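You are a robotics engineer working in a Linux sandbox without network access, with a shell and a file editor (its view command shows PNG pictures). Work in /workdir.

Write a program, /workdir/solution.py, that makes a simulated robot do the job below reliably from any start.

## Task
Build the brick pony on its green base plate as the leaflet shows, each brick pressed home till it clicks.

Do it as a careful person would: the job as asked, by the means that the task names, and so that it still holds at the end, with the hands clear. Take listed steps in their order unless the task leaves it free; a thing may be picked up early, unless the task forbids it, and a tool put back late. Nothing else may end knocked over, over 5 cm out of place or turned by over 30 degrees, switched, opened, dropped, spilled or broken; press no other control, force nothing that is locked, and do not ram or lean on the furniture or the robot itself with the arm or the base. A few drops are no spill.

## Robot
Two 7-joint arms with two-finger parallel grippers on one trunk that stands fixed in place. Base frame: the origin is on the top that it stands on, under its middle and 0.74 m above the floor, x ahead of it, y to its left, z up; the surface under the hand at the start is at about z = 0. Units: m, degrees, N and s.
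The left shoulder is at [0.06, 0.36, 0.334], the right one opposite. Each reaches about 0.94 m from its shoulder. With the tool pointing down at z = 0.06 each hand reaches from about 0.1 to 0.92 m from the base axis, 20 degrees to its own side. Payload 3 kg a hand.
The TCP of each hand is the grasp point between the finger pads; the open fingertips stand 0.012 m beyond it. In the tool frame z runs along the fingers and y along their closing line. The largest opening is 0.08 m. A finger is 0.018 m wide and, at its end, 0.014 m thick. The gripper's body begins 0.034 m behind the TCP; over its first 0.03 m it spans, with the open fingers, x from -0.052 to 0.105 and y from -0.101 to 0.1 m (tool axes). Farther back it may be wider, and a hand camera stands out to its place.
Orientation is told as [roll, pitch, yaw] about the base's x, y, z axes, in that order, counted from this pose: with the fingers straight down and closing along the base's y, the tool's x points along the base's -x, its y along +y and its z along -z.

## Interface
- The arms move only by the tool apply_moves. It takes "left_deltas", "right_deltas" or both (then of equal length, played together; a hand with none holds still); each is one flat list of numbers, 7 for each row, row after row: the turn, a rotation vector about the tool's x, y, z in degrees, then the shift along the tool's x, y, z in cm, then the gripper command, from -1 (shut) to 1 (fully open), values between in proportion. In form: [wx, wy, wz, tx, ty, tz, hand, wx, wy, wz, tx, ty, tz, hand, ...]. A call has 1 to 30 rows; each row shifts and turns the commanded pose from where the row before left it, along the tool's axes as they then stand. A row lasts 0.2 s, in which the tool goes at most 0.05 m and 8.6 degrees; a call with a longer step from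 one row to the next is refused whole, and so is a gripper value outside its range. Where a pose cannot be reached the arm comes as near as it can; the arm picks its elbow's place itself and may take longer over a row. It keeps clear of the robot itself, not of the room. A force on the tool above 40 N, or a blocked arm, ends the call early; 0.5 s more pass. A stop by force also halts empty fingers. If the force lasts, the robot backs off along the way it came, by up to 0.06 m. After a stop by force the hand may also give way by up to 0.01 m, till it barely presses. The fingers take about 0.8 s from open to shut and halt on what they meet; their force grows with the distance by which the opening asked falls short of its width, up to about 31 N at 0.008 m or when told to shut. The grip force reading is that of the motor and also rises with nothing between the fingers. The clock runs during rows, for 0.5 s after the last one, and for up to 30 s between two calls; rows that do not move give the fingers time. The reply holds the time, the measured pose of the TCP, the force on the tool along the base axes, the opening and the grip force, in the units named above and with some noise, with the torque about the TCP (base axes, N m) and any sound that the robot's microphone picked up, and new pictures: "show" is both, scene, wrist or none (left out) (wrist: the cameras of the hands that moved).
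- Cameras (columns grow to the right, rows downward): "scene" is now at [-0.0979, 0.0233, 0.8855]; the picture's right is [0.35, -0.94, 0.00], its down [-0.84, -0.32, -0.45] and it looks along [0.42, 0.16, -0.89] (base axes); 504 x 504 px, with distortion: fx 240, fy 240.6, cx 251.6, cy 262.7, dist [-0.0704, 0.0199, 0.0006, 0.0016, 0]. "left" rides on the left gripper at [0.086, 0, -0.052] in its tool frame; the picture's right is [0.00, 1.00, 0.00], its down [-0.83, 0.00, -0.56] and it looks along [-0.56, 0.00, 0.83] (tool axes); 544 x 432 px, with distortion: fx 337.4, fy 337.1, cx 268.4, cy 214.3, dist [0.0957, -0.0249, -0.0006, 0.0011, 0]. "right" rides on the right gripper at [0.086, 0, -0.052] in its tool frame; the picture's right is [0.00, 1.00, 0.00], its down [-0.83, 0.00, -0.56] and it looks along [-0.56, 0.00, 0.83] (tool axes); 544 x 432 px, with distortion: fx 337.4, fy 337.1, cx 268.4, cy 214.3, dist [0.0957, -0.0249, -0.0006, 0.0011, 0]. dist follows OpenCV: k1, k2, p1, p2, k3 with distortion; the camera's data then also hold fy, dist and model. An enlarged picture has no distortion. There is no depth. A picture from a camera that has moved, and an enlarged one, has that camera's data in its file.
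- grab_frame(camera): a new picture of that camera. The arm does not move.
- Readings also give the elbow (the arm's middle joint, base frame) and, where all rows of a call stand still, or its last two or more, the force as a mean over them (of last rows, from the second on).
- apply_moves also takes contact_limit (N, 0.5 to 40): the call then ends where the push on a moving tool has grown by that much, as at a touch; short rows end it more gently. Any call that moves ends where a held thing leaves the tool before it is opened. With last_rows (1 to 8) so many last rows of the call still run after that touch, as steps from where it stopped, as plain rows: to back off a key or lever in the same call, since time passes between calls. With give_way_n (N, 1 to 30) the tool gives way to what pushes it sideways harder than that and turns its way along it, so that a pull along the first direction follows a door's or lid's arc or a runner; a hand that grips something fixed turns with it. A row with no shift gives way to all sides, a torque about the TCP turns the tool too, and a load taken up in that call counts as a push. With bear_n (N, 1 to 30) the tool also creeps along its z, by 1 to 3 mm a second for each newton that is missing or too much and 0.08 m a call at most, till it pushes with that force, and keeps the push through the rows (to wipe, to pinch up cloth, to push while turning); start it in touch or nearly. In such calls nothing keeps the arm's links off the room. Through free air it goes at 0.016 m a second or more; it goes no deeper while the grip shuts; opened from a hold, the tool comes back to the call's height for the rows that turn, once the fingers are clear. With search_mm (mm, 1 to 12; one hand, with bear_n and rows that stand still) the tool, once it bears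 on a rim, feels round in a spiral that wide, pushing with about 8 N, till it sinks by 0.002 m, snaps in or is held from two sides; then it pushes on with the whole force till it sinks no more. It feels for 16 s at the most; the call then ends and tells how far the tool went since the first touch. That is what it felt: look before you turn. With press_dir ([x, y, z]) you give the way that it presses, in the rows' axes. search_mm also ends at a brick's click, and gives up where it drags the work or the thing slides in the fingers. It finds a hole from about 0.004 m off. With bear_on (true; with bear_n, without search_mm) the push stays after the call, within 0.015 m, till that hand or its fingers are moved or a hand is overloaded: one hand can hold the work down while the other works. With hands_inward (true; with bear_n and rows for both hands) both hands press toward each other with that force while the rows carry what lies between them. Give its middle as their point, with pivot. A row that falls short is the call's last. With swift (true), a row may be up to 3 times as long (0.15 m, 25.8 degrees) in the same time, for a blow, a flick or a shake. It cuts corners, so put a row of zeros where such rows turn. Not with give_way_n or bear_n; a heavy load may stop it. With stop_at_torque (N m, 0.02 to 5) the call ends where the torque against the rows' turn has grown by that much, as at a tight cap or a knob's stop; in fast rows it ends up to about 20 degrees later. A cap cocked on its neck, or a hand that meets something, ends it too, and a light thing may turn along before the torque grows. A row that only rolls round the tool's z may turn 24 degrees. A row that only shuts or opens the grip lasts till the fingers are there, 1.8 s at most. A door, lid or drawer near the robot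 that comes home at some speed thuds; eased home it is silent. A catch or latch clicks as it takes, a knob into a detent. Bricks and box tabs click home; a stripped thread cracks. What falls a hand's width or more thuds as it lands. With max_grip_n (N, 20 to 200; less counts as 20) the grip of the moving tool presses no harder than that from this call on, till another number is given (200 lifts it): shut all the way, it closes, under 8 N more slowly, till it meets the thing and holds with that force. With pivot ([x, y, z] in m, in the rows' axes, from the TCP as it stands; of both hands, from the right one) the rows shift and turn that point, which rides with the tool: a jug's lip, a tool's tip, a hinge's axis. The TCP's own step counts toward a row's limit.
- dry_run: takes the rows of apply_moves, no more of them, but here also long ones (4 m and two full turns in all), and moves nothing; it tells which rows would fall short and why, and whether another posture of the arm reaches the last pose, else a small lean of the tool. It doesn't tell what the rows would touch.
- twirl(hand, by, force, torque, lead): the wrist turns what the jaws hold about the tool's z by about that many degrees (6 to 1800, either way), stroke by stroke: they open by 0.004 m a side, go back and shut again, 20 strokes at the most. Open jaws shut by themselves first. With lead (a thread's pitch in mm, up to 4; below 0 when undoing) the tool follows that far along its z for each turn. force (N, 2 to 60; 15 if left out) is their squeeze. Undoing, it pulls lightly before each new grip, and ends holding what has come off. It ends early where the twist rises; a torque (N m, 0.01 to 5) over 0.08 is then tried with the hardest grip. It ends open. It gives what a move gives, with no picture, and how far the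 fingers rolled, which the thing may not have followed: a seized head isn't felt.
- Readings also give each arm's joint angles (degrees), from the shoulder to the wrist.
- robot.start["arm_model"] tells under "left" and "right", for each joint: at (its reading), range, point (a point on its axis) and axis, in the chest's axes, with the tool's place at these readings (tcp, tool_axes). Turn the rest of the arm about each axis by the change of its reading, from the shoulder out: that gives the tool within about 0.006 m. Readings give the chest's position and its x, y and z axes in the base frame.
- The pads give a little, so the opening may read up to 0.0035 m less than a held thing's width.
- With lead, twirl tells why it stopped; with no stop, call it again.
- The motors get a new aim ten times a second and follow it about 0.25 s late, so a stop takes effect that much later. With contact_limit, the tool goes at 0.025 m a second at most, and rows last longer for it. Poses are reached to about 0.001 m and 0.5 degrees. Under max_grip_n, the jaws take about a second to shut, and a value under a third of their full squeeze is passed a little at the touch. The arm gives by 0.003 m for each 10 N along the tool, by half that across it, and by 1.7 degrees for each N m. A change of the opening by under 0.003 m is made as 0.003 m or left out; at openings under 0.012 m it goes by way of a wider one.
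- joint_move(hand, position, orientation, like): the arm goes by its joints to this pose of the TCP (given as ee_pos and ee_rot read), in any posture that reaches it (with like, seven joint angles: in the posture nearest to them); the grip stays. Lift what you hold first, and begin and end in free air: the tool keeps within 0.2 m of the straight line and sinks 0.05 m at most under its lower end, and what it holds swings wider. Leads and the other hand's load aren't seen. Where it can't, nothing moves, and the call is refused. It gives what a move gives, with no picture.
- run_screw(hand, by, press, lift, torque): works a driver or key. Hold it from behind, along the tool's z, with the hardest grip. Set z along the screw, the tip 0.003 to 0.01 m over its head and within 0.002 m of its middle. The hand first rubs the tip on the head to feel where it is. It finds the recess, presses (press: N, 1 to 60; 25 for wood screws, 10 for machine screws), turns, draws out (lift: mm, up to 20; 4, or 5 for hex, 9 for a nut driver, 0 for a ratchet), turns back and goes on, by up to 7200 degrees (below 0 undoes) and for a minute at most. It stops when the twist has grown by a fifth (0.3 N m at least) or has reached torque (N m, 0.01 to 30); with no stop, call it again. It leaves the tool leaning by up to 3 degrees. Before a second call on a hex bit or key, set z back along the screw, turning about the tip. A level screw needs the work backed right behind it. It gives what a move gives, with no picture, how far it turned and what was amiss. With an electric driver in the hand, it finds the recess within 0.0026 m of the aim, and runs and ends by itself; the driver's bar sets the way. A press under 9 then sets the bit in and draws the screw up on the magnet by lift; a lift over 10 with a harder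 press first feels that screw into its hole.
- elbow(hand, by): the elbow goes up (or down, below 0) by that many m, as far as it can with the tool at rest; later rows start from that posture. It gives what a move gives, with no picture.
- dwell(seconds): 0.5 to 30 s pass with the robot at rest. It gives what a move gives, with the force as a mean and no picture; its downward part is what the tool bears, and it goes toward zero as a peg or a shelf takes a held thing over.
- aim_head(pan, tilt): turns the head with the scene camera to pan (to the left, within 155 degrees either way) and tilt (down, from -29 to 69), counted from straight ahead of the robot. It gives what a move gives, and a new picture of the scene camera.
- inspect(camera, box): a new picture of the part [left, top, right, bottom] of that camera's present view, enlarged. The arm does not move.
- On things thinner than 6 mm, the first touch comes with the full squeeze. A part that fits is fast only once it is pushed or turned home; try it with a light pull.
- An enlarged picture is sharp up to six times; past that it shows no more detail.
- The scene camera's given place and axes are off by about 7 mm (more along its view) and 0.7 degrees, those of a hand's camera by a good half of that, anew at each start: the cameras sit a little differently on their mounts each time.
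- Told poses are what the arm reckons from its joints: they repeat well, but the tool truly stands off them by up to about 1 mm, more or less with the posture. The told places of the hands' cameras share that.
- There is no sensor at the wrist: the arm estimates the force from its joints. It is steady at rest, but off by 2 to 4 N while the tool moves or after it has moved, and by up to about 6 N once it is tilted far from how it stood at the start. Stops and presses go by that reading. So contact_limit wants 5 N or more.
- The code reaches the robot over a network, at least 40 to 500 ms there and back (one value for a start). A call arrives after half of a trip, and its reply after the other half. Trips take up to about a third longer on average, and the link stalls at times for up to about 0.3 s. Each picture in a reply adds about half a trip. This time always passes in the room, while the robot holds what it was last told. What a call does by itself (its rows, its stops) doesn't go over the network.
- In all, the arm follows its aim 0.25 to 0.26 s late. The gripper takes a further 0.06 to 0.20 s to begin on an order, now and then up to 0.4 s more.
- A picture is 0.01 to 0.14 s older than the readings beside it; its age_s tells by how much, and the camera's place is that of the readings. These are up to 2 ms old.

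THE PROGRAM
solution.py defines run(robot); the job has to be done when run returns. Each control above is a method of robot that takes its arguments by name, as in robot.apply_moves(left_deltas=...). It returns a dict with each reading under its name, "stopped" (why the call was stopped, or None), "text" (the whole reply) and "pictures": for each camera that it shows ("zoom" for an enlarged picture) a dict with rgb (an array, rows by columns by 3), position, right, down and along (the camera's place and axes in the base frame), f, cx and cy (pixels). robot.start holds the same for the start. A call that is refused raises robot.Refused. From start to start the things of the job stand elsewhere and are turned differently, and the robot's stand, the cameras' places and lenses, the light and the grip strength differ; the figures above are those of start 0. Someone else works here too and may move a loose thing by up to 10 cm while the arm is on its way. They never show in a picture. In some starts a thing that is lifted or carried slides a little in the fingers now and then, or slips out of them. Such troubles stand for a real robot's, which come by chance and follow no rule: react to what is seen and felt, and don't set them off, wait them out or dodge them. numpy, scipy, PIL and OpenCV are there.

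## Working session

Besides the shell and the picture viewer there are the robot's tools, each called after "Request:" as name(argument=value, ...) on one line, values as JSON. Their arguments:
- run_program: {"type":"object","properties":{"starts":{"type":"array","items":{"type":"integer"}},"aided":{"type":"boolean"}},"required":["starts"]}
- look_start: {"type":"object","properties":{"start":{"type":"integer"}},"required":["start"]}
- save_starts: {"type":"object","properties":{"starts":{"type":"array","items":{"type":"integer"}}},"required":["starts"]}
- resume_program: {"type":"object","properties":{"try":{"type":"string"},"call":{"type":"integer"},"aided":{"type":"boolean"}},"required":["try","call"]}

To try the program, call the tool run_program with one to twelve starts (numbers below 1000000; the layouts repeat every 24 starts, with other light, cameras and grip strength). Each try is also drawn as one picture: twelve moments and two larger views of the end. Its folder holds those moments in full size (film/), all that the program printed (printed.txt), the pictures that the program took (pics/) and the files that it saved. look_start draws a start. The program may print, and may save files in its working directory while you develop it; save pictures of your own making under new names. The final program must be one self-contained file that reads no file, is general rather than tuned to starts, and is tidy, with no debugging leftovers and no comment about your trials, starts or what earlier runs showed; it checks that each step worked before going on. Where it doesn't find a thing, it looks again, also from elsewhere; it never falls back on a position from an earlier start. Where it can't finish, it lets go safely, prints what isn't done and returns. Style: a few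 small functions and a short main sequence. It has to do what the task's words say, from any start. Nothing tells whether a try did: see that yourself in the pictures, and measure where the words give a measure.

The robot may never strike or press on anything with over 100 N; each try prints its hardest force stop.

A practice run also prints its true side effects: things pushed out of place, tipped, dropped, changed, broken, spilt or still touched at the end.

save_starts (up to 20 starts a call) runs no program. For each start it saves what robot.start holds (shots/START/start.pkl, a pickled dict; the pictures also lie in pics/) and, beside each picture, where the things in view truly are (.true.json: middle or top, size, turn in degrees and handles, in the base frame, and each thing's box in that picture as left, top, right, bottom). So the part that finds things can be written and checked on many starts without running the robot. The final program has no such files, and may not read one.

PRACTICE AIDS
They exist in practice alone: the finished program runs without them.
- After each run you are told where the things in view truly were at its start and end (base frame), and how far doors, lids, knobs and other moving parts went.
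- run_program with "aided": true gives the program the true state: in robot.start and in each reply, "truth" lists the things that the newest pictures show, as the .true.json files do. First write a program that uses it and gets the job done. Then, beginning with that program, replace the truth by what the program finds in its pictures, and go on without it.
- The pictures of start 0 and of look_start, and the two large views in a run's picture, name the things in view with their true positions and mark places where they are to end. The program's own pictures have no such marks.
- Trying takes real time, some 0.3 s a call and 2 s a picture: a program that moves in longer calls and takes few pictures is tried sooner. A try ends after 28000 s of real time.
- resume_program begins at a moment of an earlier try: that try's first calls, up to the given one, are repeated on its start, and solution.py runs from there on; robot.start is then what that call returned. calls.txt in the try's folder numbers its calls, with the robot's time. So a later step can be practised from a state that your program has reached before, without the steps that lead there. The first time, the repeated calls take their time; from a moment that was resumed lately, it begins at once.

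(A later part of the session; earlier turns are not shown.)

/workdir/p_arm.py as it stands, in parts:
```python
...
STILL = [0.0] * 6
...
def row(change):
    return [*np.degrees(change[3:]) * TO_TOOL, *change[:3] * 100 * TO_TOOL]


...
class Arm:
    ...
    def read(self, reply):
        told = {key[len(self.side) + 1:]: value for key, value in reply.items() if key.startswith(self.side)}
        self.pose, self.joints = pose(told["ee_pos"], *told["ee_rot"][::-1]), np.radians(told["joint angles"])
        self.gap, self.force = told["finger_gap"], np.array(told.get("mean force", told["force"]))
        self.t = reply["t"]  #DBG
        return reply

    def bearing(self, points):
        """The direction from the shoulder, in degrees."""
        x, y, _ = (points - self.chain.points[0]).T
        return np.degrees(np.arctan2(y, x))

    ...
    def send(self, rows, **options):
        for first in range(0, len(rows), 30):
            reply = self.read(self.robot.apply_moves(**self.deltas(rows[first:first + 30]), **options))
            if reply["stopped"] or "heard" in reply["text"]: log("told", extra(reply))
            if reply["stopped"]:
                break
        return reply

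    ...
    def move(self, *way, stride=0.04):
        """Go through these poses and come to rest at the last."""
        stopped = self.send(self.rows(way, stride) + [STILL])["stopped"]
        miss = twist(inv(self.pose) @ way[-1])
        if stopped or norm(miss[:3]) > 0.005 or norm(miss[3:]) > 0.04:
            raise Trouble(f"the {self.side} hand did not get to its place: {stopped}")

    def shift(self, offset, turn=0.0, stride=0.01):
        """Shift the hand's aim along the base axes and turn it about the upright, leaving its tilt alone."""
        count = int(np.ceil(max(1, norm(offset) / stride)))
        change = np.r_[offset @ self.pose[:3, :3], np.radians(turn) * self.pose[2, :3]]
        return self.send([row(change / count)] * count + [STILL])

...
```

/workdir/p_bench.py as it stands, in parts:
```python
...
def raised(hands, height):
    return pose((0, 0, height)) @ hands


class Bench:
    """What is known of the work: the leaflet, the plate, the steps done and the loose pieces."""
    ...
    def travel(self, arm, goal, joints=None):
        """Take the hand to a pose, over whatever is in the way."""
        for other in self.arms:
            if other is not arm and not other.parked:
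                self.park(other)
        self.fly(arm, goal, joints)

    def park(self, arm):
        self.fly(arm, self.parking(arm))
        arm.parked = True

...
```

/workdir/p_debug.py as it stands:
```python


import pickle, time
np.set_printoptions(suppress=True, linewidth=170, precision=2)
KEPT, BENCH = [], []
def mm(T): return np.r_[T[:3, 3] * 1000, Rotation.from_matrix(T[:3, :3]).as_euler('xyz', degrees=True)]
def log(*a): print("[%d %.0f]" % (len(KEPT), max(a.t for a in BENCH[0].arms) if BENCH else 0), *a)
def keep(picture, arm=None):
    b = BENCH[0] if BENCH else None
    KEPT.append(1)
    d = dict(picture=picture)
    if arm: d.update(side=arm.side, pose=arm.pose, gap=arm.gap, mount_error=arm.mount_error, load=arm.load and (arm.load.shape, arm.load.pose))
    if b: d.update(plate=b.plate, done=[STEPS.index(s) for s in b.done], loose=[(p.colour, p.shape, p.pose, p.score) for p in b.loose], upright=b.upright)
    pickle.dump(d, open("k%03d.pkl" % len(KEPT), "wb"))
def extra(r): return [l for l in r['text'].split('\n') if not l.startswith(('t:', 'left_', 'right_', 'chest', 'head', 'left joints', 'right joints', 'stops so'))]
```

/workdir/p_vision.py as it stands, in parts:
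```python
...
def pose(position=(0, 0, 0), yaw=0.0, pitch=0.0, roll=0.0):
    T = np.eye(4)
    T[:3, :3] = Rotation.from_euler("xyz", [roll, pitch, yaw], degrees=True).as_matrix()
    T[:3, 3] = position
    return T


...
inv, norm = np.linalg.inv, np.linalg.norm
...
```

```bash
cd /workdir && head -c 9000 runs/016_start22/printed.txt
```

```text
[12 104] calib [399.72   1.8   -3.53   0.04   0.44  42.64] 0.90
[13 110] calib [402.59   0.43  -3.14  -0.38   0.05  42.85] 0.90
[14 116] calib [406.1    4.06  -3.34  -0.17  -0.26  42.67] 0.85
[15 122] calib [403.28   7.56  -3.18   0.15  -0.31  42.63] 0.80
[15 122] mount right [ 2.23  1.44 -3.13  0.09  0.34  0.11] [402.72   4.    -0.     0.     0.    42.75] 0.8
[16 145] calib [401.25   0.92  -6.05  -0.01   0.12  42.5 ] 0.83
[17 152] calib [404.5    5.63  -6.28  -0.55   0.07  42.5 ] 0.90
[18 158] calib [405.45   4.75  -6.14  -0.27   0.03  42.45] 0.89
[19 167] calib [401.73   6.25  -6.22  -0.07  -0.18  42.49] 0.85
[19 167] mount left [-1.61  2.28 -6.25  0.2  -0.11  0.26] [402.81   3.49  -0.     0.     0.    42.21] 1.7
[19 167] loose 36 [('white', '2x6', 173), ('white', '2x6', 166), ('white', '2x6', 120), ('white', '2x3', 88), ('white', '2x3', 76), ('white', '2x3', 75), ('brown', '2x2', 73), ('blue', '2x2', 73), ('white', '2x2', 71), ('white', '2x2', 66), ('pink', 'plate', 64), ('blue', '2x2', 61), ('white', '2x2', 60), ('white', '2x2', 58), ('brown', '2x2', 57), ('pink', 'plate', 56), ('white', '2x2', 55), ('white', 'slope', 55), ('pink', 'slope', 51), ('pink', 'slope', 49), ('white', '2x2', 47), ('white', '1x2', 44), ('orange', 'round', 41), ('orange', 'round', 40), ('white', '1x2', 40), ('orange', 'round', 39), ('red', 'round', 37), ('yellow', 'tile', 36), ('yellow', 'tile', 36), ('blue', '2x2', 34), ('white', '1x2', 21), ('white',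 'peg', 18), ('white', 'peg', 17), ('white', 'peg', 17), ('white', 'peg', 11), ('white', 'peg', 7)]
[19 167] === step 0 red round
[19 167] pick red round left [574.39 246.78  18.    -0.    -0.    72.76] hold [ 0.  0. 18.  0.  0.  0.]
[20 185] piece [ 0.4   0.56 -0.    0.   -0.    0.27] 0.83
[20 185] colours {'red': 0.78, 'orange': 0.01}
[20 188] grip 0.0304 [ 0.24 -0.17  0.   -0.3   0.    0.37] [0.66 2.06 0.83]
[21 195] held [ 1.    0.31 -0.22 -0.22  0.   -0.1 ] 0.73 plate [ 0.03 -0.13 -0.13 -0.07  0.07 -0.01] 0.84
[22 197] held [-0.59  0.19 -0.02  0.23 -0.21  0.07] 0.71 plate [ 0.09 -0.09 -0.15 -0.   -0.02  0.14] 0.83
[22 197]   miss [ 1.06 -0.1  -1.93] 0.14 [-0.08  0.01]
[22 198]   miss [-0.14 -0.2  -0.03] 0.14 [-0.08  0.01]
[22 199]   miss [-0.04 -0.2  -0.03] 0.24 [-0.08  0.01]
[22 200]   miss [-0.02 -0.23 -0.03] 0.24 [0.02 0.01]
[22 201]   miss [-0.02  0.48 -0.03] -0.16 [ 0.22 -0.19]
[22 202]   miss [-0.12  0.48 -0.03] -0.16 [ 0.22 -0.19]
[22 205]   push [ 0.19 -0.42  2.03  0.22 -0.19  0.16] [-2.   5.2 11.1]
[22 206] told ['heard: click']
[22 206]   push [ 0.26 -0.35  0.03  0.22 -0.19  0.16] [-4.   5.2  9.1]
[23 207] held [-0.06 -0.32  0.18 -0.11  0.08 -0.05] 0.70 plate [ 0.08 -0.55 -0.12  0.07  0.07  0.03] 0.84
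[23 207] seen [ 0.18  0.25  0.04 -0.07 -0.2   0.09] [-1.5  2.6  5.6] CLICK
[23 210] === step 1 orange round
[23 210] pick orange round left [196.7   -0.86  18.     0.    -0.     1.94] hold [ 0.  0. 18.  0.  0.  0.]
[24 215] piece [ 0.68 -1.19 -0.    0.   -0.   -0.66] 0.84
[24 215] colours {'red': 0.0, 'orange': 0.82}
[24 218] grip 0.0304 [ 0.19  0.32 -0.2  -0.   -0.3  -0.27] [1.3  1.81 1.16]
[25 225] held [ 1.47  0.12 -0.31 -0.09 -0.07  0.05] 0.75 plate [ 0.04  0.84  0.25 -0.    0.04 -0.  ] 0.88
[26 226] held [-0.42 -0.16 -0.36  0.02  0.23 -0.01] 0.73 plate [ 0.07 -0.18 -0.02  0.09  0.02  0.03] 0.87
[26 226]   miss [-1.41  0.98 -2.73] 0.09 [-0.66  0.14]
[26 228]   miss [-0.22 -0.27 -0.43] -0.02 [-0.36  0.24]
[26 229]   miss [-0.12 -0.07  0.07] -0.02 [-0.36  0.24]
[26 230]   push [ 0.22 -1.22  2.43 -0.56  0.14 -0.09] [-0.4  3.7  8.3]
[26 232]   push [-0.07 -1.3   1.83 -0.76  0.14 -0.09] [-2.3  2.7 12. ]
[26 233] told ['heard: click']
[26 233]   push [ 0.17 -1.79 -0.47 -0.76  0.14 -0.09] [-2.   2.9  8.6]
[27 234] held [-0.2   0.25  0.49  0.08 -0.1   0.17] 0.71 plate [-0.6  -1.15 -0.02  0.06 -0.    0.01] 0.88
[27 234] seen [ 0.59 -0.06 -0.22 -0.25  0.16  0.17] [-1.1  2.2  6.6] CLICK
[27 237] === step 2 brown 2x2
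[27 237] pick brown 2x2 left [524.82 385.73  18.     0.     0.   123.59] hold [ 0.  0. 18.  0.  0.  0.]
[28 243] piece [ 0.18 -1.22 -0.   -0.   -0.   -0.3 ] 0.86
[28 243] colours {'white': 0.01, 'blue': 0.0, 'brown': 0.74}
[28 246] grip 0.0308 [-0.8   0.34 -0.1   0.2   0.2  -0.09] [-0.45  2.24 -1.39]
[29 253] held [ 0.37 -0.05 -0.28  0.18  0.11  0.09] 0.71 plate [-0.12 -0.65 -0.04 -0.08  0.06 -0.06] 0.83
[30 255] held [-0.05  0.43 -0.1  -0.   -0.16 -0.22] 0.73 plate [-0.14 -0.02 -0.07 -0.    0.1   0.03] 0.83
[30 255]   miss [ 2.41 -0.76 -2.13] 0.02 [-0.32 -0.25]
[30 256]   miss [-0.49  0.04 -0.43] 0.02 [-0.32 -0.25]
[30 257]   miss [ 0.71 -0.06 -0.13] 0.02 [-0.32 -0.25]
[30 258]   miss [-0.49  0.04 -0.03] 0.02 [-0.32 -0.25]
[30 259]   miss [-0.39  0.04 -0.13] 0.02 [-0.32 -0.25]
[30 260]   miss [ 0.51  0.14 -0.23] 0.02 [-0.32 -0.25]
[30 263]   push [-0.08 -0.76  2.23 -0.62 -0.25 -0.01] [-2.   2.7 10.8]
[30 264]   push [-0.22 -0.77 -0.07 -0.62 -0.25 -0.01] [0.7 3.9 8.7]
[30 265] told ['heard: click']
[30 265]   push [-0.25 -0.81 -0.27 -0.32 -0.15 -0.01] [-1.4  4.9 13.8]
[31 266] held [ 0.02 -0.52  0.25  0.06 -0.03  0.24] 0.76 plate [-0.68 -1.34 -0.1  -0.03  0.08 -0.14] 0.85
[31 266] seen [ 0.34  0.06  0.03 -0.23 -0.26  0.37] [0.8 3.2 6.5] CLICK
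[31 269] === step 3 brown 2x2
[31 269] pick brown 2x2 left [404.13 471.75  18.     0.    -0.    88.18] hold [ 0.  0. 18.  0.  0.  0.]
[32 276] piece [ 0.28 -0.68 -0.    0.   -0.   -0.48] 0.85
[32 276] colours {'white': 0.07, 'blue': 0.0, 'brown': 0.57}
[32 279] grip 0.0308 [-0.1  -0.38  0.3  -0.3   0.    0.1 ] [0.58 2.54 0.64]
[33 286] held [ 0.57  0.19 -0.2   0.07 -0.02  0.1 ] 0.77 plate [-0.06  0.37  0.2  -0.19  0.12 -0.03] 0.85
[34 288] held [ 0.34  0.07 -0.01  0.1  -0.15  0.33] 0.77 plate [ 0.08  0.12  0.11 -0.21  0.12 -0.05] 0.81
[34 288]   miss [-1.09 -1.1  -1.65] -0.38 [ 0.08 -0.29]
[34 290]   miss [-0.1   0.   -0.95] 0.12 [ 0.09 -0.29]
[34 290]   miss [-0.3   0.    0.25] 0.12 [ 0.09 -0.29]
[34 292]   miss [-0.3   0.    0.15] 0.12 [ 0.09 -0.29]
[34 292]   miss [-0.3   0.    0.15] 0.12 [ 0.09 -0.29]
[34 294]   miss [ 0.4  -0.3  -0.35] 0.12 [ 0.09 -0.29]
[34 296]   push [ 0.12 -0.69  3.85  0.18 -0.59 -0.02] [-3.1  5.2 11. ]
[34 313]   searched [-2.53 -0.76  4.04 -0.01 -0.28 -1.32] 16.8s [0.2  1.83 7.39]
[35 314] held [-0.62 -0.13 -0.12  0.02 -0.02 -0.1 ] 0.76 plate [-2.54 -1.52  0.03 -0.2   0.12  0.23] 0.82
[35 314] seen [-0.69  1.29  4.11  0.2  -0.12 -0.25] [3.3 1.5 5.5] NO CLICK
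[35 314] TROUBLE the piece did not click
[35 316] set down [ 320.   -140.      0.      0.      0.    -62.27]
[35 328] === step 3 brown 2x2
[35 328] pick brown 2x2 left [ 320.   -140.     18.      0.      0.     27.73] hold [ 0.  0. 18.  0.  0.  0.]
[36 336] piece [ 0.77  0.61 -0.    0.   -0.   -0.44] 0.87
[36 336] colours {'white': 0.0, 'blue': 0.0, 'brown': 0.84}
[36 340] grip 0.0308 [-0.49 -0.53  0.2  -0.2   0.1   0.31] [0.28 1.43 0.  ]
[37 345] held [ 0.4   0.38 -0.42  0.18  0.11  0.23] 0.76 plate [ 0.26  0.35  0.24 -0.22  0.11  0.02] 0.86
[38 347] held [-0.88 -0.05  0.48  0.06  0.27  0.54] 0.74 plate [ 0.01 -0.11  0.11 -0.23  0.09 -0.02] 0.82
[38 347]   miss [-0.81 -0.24 -2.6 ] -0.58 [0.27 0.19]
[38 349]   miss [ 0.29 -0.04 -0.6 ] -0.08 [0.27 0.19]
[38 350]   miss [ 0.29  0.06 -0.6 ] -0.08 [0.27 0.19]
[38 350]   miss [ 0.09 -0.24  0.6 ] -0.08 [0.27 0.19]
[38 352]   miss [ 0.09 -0.24  0.6 ] -0.08 [0.27 0.19]
[38 352]   miss [-0.71 -0.04 -0.6 ] -0.08 [0.27 0.19]
[38 355]   push [-0.28 -1.09  2.39  0.17  0.2   0.18] [-0.8  4.7  8.9]
[38 356] told ['heard: click']
[38 356]   push [-0.36 -1.44 -0.01  0.17  0.3   0.08] [1.7 2.2 7.2]
[39 358] held [ 0.85  0.17 -0.34 -0.07 -0.26 -0.02] 0.73 plate [-0.2  -0.98  0.03 -0.18  0.12 -0.38] 0.81
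[39 358] seen [ 0.61  0.   -0.25  0.05  0.01  0.44] [2.8 1.6 3.7] CLICK
[39 360] === step 4 white 2x2
[39 360] pick white 2x2 left [ 447.18 -124.     18.     -0.      0.     41.49] hold [ 0.  0. 18.  0.  0.  0.]
[40 365] piece [-0.58 -1.22 -0.   -0.    0.   -0.26] 0.88
[40 365] colours {'white': 0.24, 'blue': 0.0, 'brown': 0.0}
[40 369] grip 0.0308 [ 0.38  0.06 -0.3   0.2  -0.1  -0.03] [ 0.63  1.84 -1.02]
[41 374] held [ 0.23  0.11 -0.06  0.07  0.01  0.07] 0.86 plate [-0.27 -0.06  0.05 -0.09  0.1  -0.02] 0.85
[42 377] held [ 0.06 -0.    0.05  0.02 -0.02  0.04] 0.86 plate [ 0.21  0.08 -0.09 -0.03  0.08 -0.  ] 0.82
[42 377]   miss [ 1.41  1.07 -2.03] -0.36 [-0.48 -0.08]
[42 378]   miss [ 0.41  0.07 -0.33] 0.14 [-0.48 -0.08]
[42 379]   miss [ 0.31 -0.03 -0.33] 0.14 [-0.48 -0.08]
[42 380]   miss [-0.69 -0.13  0.67] 0.14 [-0.48 -0.08]
[42 381]   miss [ 0.11 -0.13 -0.43] 0.14 [-0.48 -0.08]
[42 382]   miss [ 0.21 -0.13 -0.43] 0.14 [-0.48 -0.08]
[42 385]   push [-0.06 -1.25  2.63 -0.48 -0.08 -0.14] [-2.2  5.1 10.3]
[42 386]   push [ 0.02 -1.52  0.73 -0.68 -0.08 -0.14] [0.4 3.2 9.9]
[42 387] told ['heard: click']
[42 387]   push [ 0.1  -1.52  0.23 -0.48 -0.08 -0.04] [ 0.6  2.8 14.2]
[43 388] held [-0.1   0.19  0.22  0.09  0.02 -0.01] 0.82 plate [-0.23 -1.05  0.24 -0.05  0.01 -0.37] 0.82
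[43 388] seen [ 0.16 -0.    0.06 -0.37  0.01  0.21] [1.4 1.
```

```bash
cd /workdir && ls -la --time-style=full-iso runs/016_start22 | awk '{print $7,$9}' | sed -n '4,8p;50,60p'
cat > e3.py <<'E'

def run(robot):
    bench = Bench(robot); BENCH.append(bench); bench.upright = []
    arm = bench.arms[0]; bench.park(bench.arms[1])
    def show(tag, ref):
        d = inv(ref) @ arm.pose
        return "%s %5.1f %5.1f %5.1f (%4.1f %4.1f)" % (tag, *mm(d)[:5])
    for x, y in ((0.38, 0.0), (0.45, 0.3)):
        H = pose((x, y, 0.12), arm.bearing(np.array([x, y, 0.1])))
        bench.travel(arm, raised(H, 0.03)); arm.move(H, stride=0.008); ref = arm.pose
        print("at", x, y, show("goal", H))
        o = []
        for _ in range(3): arm.read(robot.dwell(seconds=2)); o.append(show("", ref))
        print("dwell", " |".join(o))
        for name, v in (("x", (1, 0, 0)), ("y", (0, 1, 0))):
            ref = arm.pose; o = []
            for sgn in [1] * 6 + [-1] * 8:
                arm.shift(ref[:3, :3] @ v * 0.0002 * sgn); o.append("%.1f/%.1f/%.1f" % tuple(mm(inv(ref) @ arm.pose)[:3]))
            print(name, " ".join(o))
        arm.shift(np.array([0, 0, -0.004])); ref = arm.pose; o = []
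        for i in range(6):
            arm.shift(np.array([0, 0, -0.0015])); o.append("%.1f/%.1f/%.1f" % tuple(mm(inv(ref) @ arm.pose)[:3]))
        print("down", " ".join(o))
        for name, v in (("x", (1, 0, 0)), ("y", (0, 1, 0))):
            ref = arm.pose; o = []
            for sgn in [1] * 4 + [-1] * 5:
                arm.shift(ref[:3, :3] @ v * 0.0002 * sgn + [0, 0, -0.002]); o.append("%.1f/%.1f/%.1f" % tuple(mm(inv(ref) @ arm.pose)[:3]))
            print("down+" + name, " ".join(o))
        for name, v in (("x", (1, 0, 0)), ("y", (0, 1, 0))):
            o = []
            for i, sgn in enumerate([0, 0, 1, 1, 1, 1, -1, -1, -1, -1]):
                back = np.array([-0.003, -0.003, 0.005]); step = ref[:3, :3] @ v * 0.0002 * sgn
                R = arm.pose[:3, :3]
                arm.send([row(np.r_[back, 0, 0, 0]), STILL, row(np.r_[-back / 2, 0, 0, 0]), row(np.r_[-back / 2 + step @ R, 0, 0, 0]), STILL])
                if i == 0: ref = arm.pose
                o.append("%.1f/%.1f/%.1f" % tuple(mm(inv(ref) @ arm.pose)[:3]))
            print("again+" + name, " ".join(o))
    print("." * 100)
E
cat p_vision.py p_find.py p_leaf.py p_arm.py p_plan.py p_bench.py p_debug.py e3.py > solution.py
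```

```text
00:00:00.000000000 calls.txt
04:38:27.561606588 film
00:00:00.000000000 film.png
04:30:16.258818274 k001.pkl
04:30:23.593928226 k002.pkl
04:36:52.453635469 k044.pkl
04:37:02.115420253 k045.pkl
04:37:04.865603565 k046.pkl
04:37:18.380262183 k047.pkl
04:37:28.585184755 k048.pkl
04:37:42.483538357 k049.pkl
04:37:51.658473510 k050.pkl
04:38:00.553711789 k051.pkl
04:38:00.542508750 pics
04:37:53.604608294 printed.txt
04:29:55.972174493 solution.py
```

Request:
run_program(starts=[22])

```text
start 22: the program ran to its end; ended at 211 s after 161 calls; force stops 0; side effects: none; picture: runs/017_start22/film.png
truly, at the start (base frame, m): green base plate middle [0.403, 0.004, 0.005], turned 43.0 degrees; orange round brick middle [0.198, -0.002, 0.012], turned 92.0 degrees; red round brick middle [0.574, 0.247, 0.012], turned -17.0 degrees; brown two-by-two brick middle [0.405, 0.472, 0.012], turned -92.0 degrees; brown two-by-two brick middle [0.526, 0.387, 0.012], turned -57.0 degrees; white two-by-two brick middle [0.405, -0.207, 0.012], turned -97.0 degrees; white two-by-two brick middle [0.448, -0.125, 0.012], turned 41.0 degrees; white two-by-six brick middle [0.265, -0.036, 0.012], turned 71.0 degrees; white two-by-three brick middle [0.461, 0.159, 0.012], turned -92.0 degrees; blue two-by-two brick middle [0.281, -0.213, 0.012], turned 66.0 degrees; white two-by-two brick middle [0.324, 0.165, 0.012], turned -140.0 degrees; pink two-by-two sloped brick middle [0.167, -0.077, 0.012], turned -95.0 degrees; yellow two-by-two building tile middle [0.211, 0.171, 0.003], turned -93.0 degrees; white two-by-two brick middle [0.197, 0.354, 0.012], turned 154.0 degrees; white two-by-three brick middle [0.474, 0.253, 0.012], turned -54.0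 degrees; pink two-by-two sloped brick middle [0.134, 0.174, 0.012], turned -70.0 degrees
truly, at the end (base frame, m): green base plate middle [0.403, 0.004, 0.005], turned 43.0 degrees; orange round brick middle [0.198, -0.002, 0.012], turned 92.0 degrees; red round brick middle [0.574, 0.247, 0.012], turned -17.0 degrees; brown two-by-two brick middle [0.405, 0.472, 0.012], turned -92.0 degrees; brown two-by-two brick middle [0.526, 0.387, 0.012], turned -57.0 degrees; white two-by-two brick middle [0.405, -0.207, 0.012], turned -97.0 degrees; white two-by-two brick middle [0.448, -0.125, 0.012], turned 41.0 degrees; white two-by-six brick middle [0.265, -0.036, 0.012], turned 71.0 degrees; white two-by-three brick middle [0.461, 0.159, 0.012], turned -92.0 degrees; blue two-by-two brick middle [0.281, -0.213, 0.012], turned 66.0 degrees; white two-by-two brick middle [0.324, 0.165, 0.012], turned -140.0 degrees; pink two-by-two sloped brick middle [0.167, -0.077, 0.012], turned -95.0 degrees; yellow two-by-two building tile middle [0.211, 0.171, 0.003], turned -93.0 degrees; white two-by-two brick middle [0.197, 0.354, 0.012], turned 154.0 degrees; white two-by-three brick middle [0.474, 0.253, 0.012], turned -54.0 degrees; pink two-by-two sloped brick middle [0.134, 0.174, 0.012], turned -70.0 degrees
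at 0.38 0.0 goal   0.3   0.2  -0.5 ( 0.1 -0.1)
dwell    0.0   0.0   0.0 ( 0.0  0.0) |   0.0   0.0   0.0 ( 0.0  0.0) |   0.0   0.0   0.0 ( 0.0  0.0)
x 0.0/0.0/0.0 0.0/0.0/0.0 -0.1/-0.1/0.0 0.5/0.5/0.3 0.5/0.4/0.4 0.5/0.4/0.4 0.5/0.4/0.4 0.5/0.4/0.4 0.5/0.4/0.4 0.5/0.4/0.4 0.5/0.4/0.4 0.5/0.4/0.4 0.5/0.4/0.4 -0.4/0.1/-0.1
y 0.0/0.0/-0.0 0.0/0.0/-0.0 0.0/0.0/-0.0 0.8/0.9/0.3 0.7/0.8/0.3 -0.3/1.3/0.2 -0.3/1.3/0.2 -0.3/1.3/0.2 -0.3/1.3/0.2 -0.1/0.6/0.2 -0.1/0.6/0.3 -0.1/0.6/0.2 -0.1/0.6/0.3 0.3/-0.7/0.0
down 0.2/-0.3/-1.1 0.2/-0.3/-3.2 0.0/-0.6/-4.3 0.1/-0.3/-5.7 0.2/-0.2/-7.2 0.3/-0.1/-8.8
down+x 0.1/-0.2/-2.1 -0.0/-0.0/-4.2 -0.1/-0.2/-6.2 0.2/-0.1/-8.2 -0.0/-0.0/-9.9 0.1/-0.0/-12.0 -0.1/-0.1/-14.3 0.1/0.1/-16.0 0.1/-0.2/-18.1
down+y -1.1/0.4/-2.3 -1.0/0.6/-4.2 -0.9/0.4/-6.2 -1.0/0.4/-8.1 -1.2/0.5/-10.3 -1.0/0.6/-12.1 -0.8/0.8/-13.7 -1.5/-0.2/-15.8 -0.6/-0.8/-17.7
again+x 0.0/-0.0/0.0 0.1/0.1/0.4 0.3/0.4/-0.0 0.4/-0.2/-0.1 0.4/0.0/0.5 0.5/0.2/0.2 0.3/0.4/-0.1 -0.0/0.4/-0.1 0.2/-0.1/0.8 0.1/0.1/-0.2
again+y 0.0/0.0/0.0 -0.2/0.2/0.1 0.3/0.7/-0.2 -0.3/0.1/0.6 0.4/0.7/0.1 0.4/0.9/0.2 0.2/0.2/0.4 0.3/0.6/0.5 -0.1/0.3/0.6 0.3/-0.1/0.5
at 0.45 0.3 goal   0.5  -0.0   0.0 ( 0.1  0.0)
dwell    0.1   0.0   0.1 (-0.0  0.0) |   0.1   0.0   0.1 (-0.0  0.0) |   0.1   0.0   0.1 (-0.0  0.0)
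x 0.0/0.0/0.0 0.0/0.0/0.0 0.0/0.0/0.0 0.0/0.0/0.0 1.0/0.3/-0.1 1.0/0.3/-0.1 1.0/0.3/-0.1 1.0/0.3/-0.1 1.0/0.3/-0.1 -0.1/-0.0/0.2 -0.1/-0.0/0.1 -0.1/-0.0/0.1 -0.1/-0.0/0.1 -0.1/-0.0/0.1
y -0.8/0.3/-0.3 -0.8/0.3/-0.3 -0.8/0.4/-0.3 -1.1/1.4/-0.3 -1.1/1.4/-0.3 -1.1/1.3/-0.3 -1.1/1.3/-0.3 -1.1/1.3/-0.3 -1.1/1.3/-0.3 -1.0/0.3/-0.4 -1.0/0.4/-0.4 -1.0/0.4/-0.4 -1.0/0.4/-0.4 -1.0/0.4/-0.4
down 0.2/0.1/-1.0 -0.1/-0.2/-2.7 -0.0/-0.0/-4.8 -0.0/-0.0/-5.7 -0.1/-0.3/-7.3 0.4/-0.1/-8.6
down+x -0.2/-0.1/-1.7 -0.2/-0.5/-3.8 -0.2/-0.0/-5.8 1.0/0.2/-7.8 0.9/0.0/-10.0 0.0/-0.1/-12.0 -0.2/-0.1/-14.0 0.0/-0.3/-16.1 -0.1/-0.1/-17.9
down+y 0.2/0.1/-2.2 -0.2/0.1/-4.2 -0.1/-0.1/-6.4 -0.4/1.0/-8.6 0.1/-0.2/-10.4 0.1/-0.1/-12.6 0.0/-0.1/-14.5 0.2/0.0/-16.4 0.1/-0.0/-18.6
again+x 0.0/0.0/0.0 0.7/0.2/-0.2 0.7/0.2/-0.2 0.7/0.2/-0.3 0.3/0.0/0.2 1.2/-0.1/0.2 0.8/-0.3/0.1 0.8/-0.1/0.4 0.0/-0.1/-0.3 0.1/-0.1/0.0
again+y 0.0/-0.0/0.0 0.1/0.1/0.4 -0.3/0.5/0.2 -0.1/0.4/0.3 -0.5/0.7/0.7 -0.5/1.0/0.6 -0.1/0.4/0.8 0.1/0.8/-0.0 -0.3/0.5/0.5 -0.4/0.4/1.0
....................................................................................................
```

```bash
cd /workdir; cat runs/017_start22/printed.txt
```

```text
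at 0.38 0.0 goal   0.3   0.2  -0.5 ( 0.1 -0.1)
dwell    0.0   0.0   0.0 ( 0.0  0.0) |   0.0   0.0   0.0 ( 0.0  0.0) |   0.0   0.0   0.0 ( 0.0  0.0)
x 0.0/0.0/0.0 0.0/0.0/0.0 -0.1/-0.1/0.0 0.5/0.5/0.3 0.5/0.4/0.4 0.5/0.4/0.4 0.5/0.4/0.4 0.5/0.4/0.4 0.5/0.4/0.4 0.5/0.4/0.4 0.5/0.4/0.4 0.5/0.4/0.4 0.5/0.4/0.4 -0.4/0.1/-0.1
y 0.0/0.0/-0.0 0.0/0.0/-0.0 0.0/0.0/-0.0 0.8/0.9/0.3 0.7/0.8/0.3 -0.3/1.3/0.2 -0.3/1.3/0.2 -0.3/1.3/0.2 -0.3/1.3/0.2 -0.1/0.6/0.2 -0.1/0.6/0.3 -0.1/0.6/0.2 -0.1/0.6/0.3 0.3/-0.7/0.0
down 0.2/-0.3/-1.1 0.2/-0.3/-3.2 0.0/-0.6/-4.3 0.1/-0.3/-5.7 0.2/-0.2/-7.2 0.3/-0.1/-8.8
down+x 0.1/-0.2/-2.1 -0.0/-0.0/-4.2 -0.1/-0.2/-6.2 0.2/-0.1/-8.2 -0.0/-0.0/-9.9 0.1/-0.0/-12.0 -0.1/-0.1/-14.3 0.1/0.1/-16.0 0.1/-0.2/-18.1
down+y -1.1/0.4/-2.3 -1.0/0.6/-4.2 -0.9/0.4/-6.2 -1.0/0.4/-8.1 -1.2/0.5/-10.3 -1.0/0.6/-12.1 -0.8/0.8/-13.7 -1.5/-0.2/-15.8 -0.6/-0.8/-17.7
again+x 0.0/-0.0/0.0 0.1/0.1/0.4 0.3/0.4/-0.0 0.4/-0.2/-0.1 0.4/0.0/0.5 0.5/0.2/0.2 0.3/0.4/-0.1 -0.0/0.4/-0.1 0.2/-0.1/0.8 0.1/0.1/-0.2
again+y 0.0/0.0/0.0 -0.2/0.2/0.1 0.3/0.7/-0.2 -0.3/0.1/0.6 0.4/0.7/0.1 0.4/0.9/0.2 0.2/0.2/0.4 0.3/0.6/0.5 -0.1/0.3/0.6 0.3/-0.1/0.5
at 0.45 0.3 goal   0.5  -0.0   0.0 ( 0.1  0.0)
dwell    0.1   0.0   0.1 (-0.0  0.0) |   0.1   0.0   0.1 (-0.0  0.0) |   0.1   0.0   0.1 (-0.0  0.0)
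x 0.0/0.0/0.0 0.0/0.0/0.0 0.0/0.0/0.0 0.0/0.0/0.0 1.0/0.3/-0.1 1.0/0.3/-0.1 1.0/0.3/-0.1 1.0/0.3/-0.1 1.0/0.3/-0.1 -0.1/-0.0/0.2 -0.1/-0.0/0.1 -0.1/-0.0/0.1 -0.1/-0.0/0.1 -0.1/-0.0/0.1
y -0.8/0.3/-0.3 -0.8/0.3/-0.3 -0.8/0.4/-0.3 -1.1/1.4/-0.3 -1.1/1.4/-0.3 -1.1/1.3/-0.3 -1.1/1.3/-0.3 -1.1/1.3/-0.3 -1.1/1.3/-0.3 -1.0/0.3/-0.4 -1.0/0.4/-0.4 -1.0/0.4/-0.4 -1.0/0.4/-0.4 -1.0/0.4/-0.4
down 0.2/0.1/-1.0 -0.1/-0.2/-2.7 -0.0/-0.0/-4.8 -0.0/-0.0/-5.7 -0.1/-0.3/-7.3 0.4/-0.1/-8.6
down+x -0.2/-0.1/-1.7 -0.2/-0.5/-3.8 -0.2/-0.0/-5.8 1.0/0.2/-7.8 0.9/0.0/-10.0 0.0/-0.1/-12.0 -0.2/-0.1/-14.0 0.0/-0.3/-16.1 -0.1/-0.1/-17.9
down+y 0.2/0.1/-2.2 -0.2/0.1/-4.2 -0.1/-0.1/-6.4 -0.4/1.0/-8.6 0.1/-0.2/-10.4 0.1/-0.1/-12.6 0.0/-0.1/-14.5 0.2/0.0/-16.4 0.1/-0.0/-18.6
again+x 0.0/0.0/0.0 0.7/0.2/-0.2 0.7/0.2/-0.2 0.7/0.2/-0.3 0.3/0.0/0.2 1.2/-0.1/0.2 0.8/-0.3/0.1 0.8/-0.1/0.4 0.0/-0.1/-0.3 0.1/-0.1/0.0
again+y 0.0/-0.0/0.0 0.1/0.1/0.4 -0.3/0.5/0.2 -0.1/0.4/0.3 -0.5/0.7/0.7 -0.5/1.0/0.6 -0.1/0.4/0.8 0.1/0.8/-0.0 -0.3/0.5/0.5 -0.4/0.4/1.0
....................................................................................................
```

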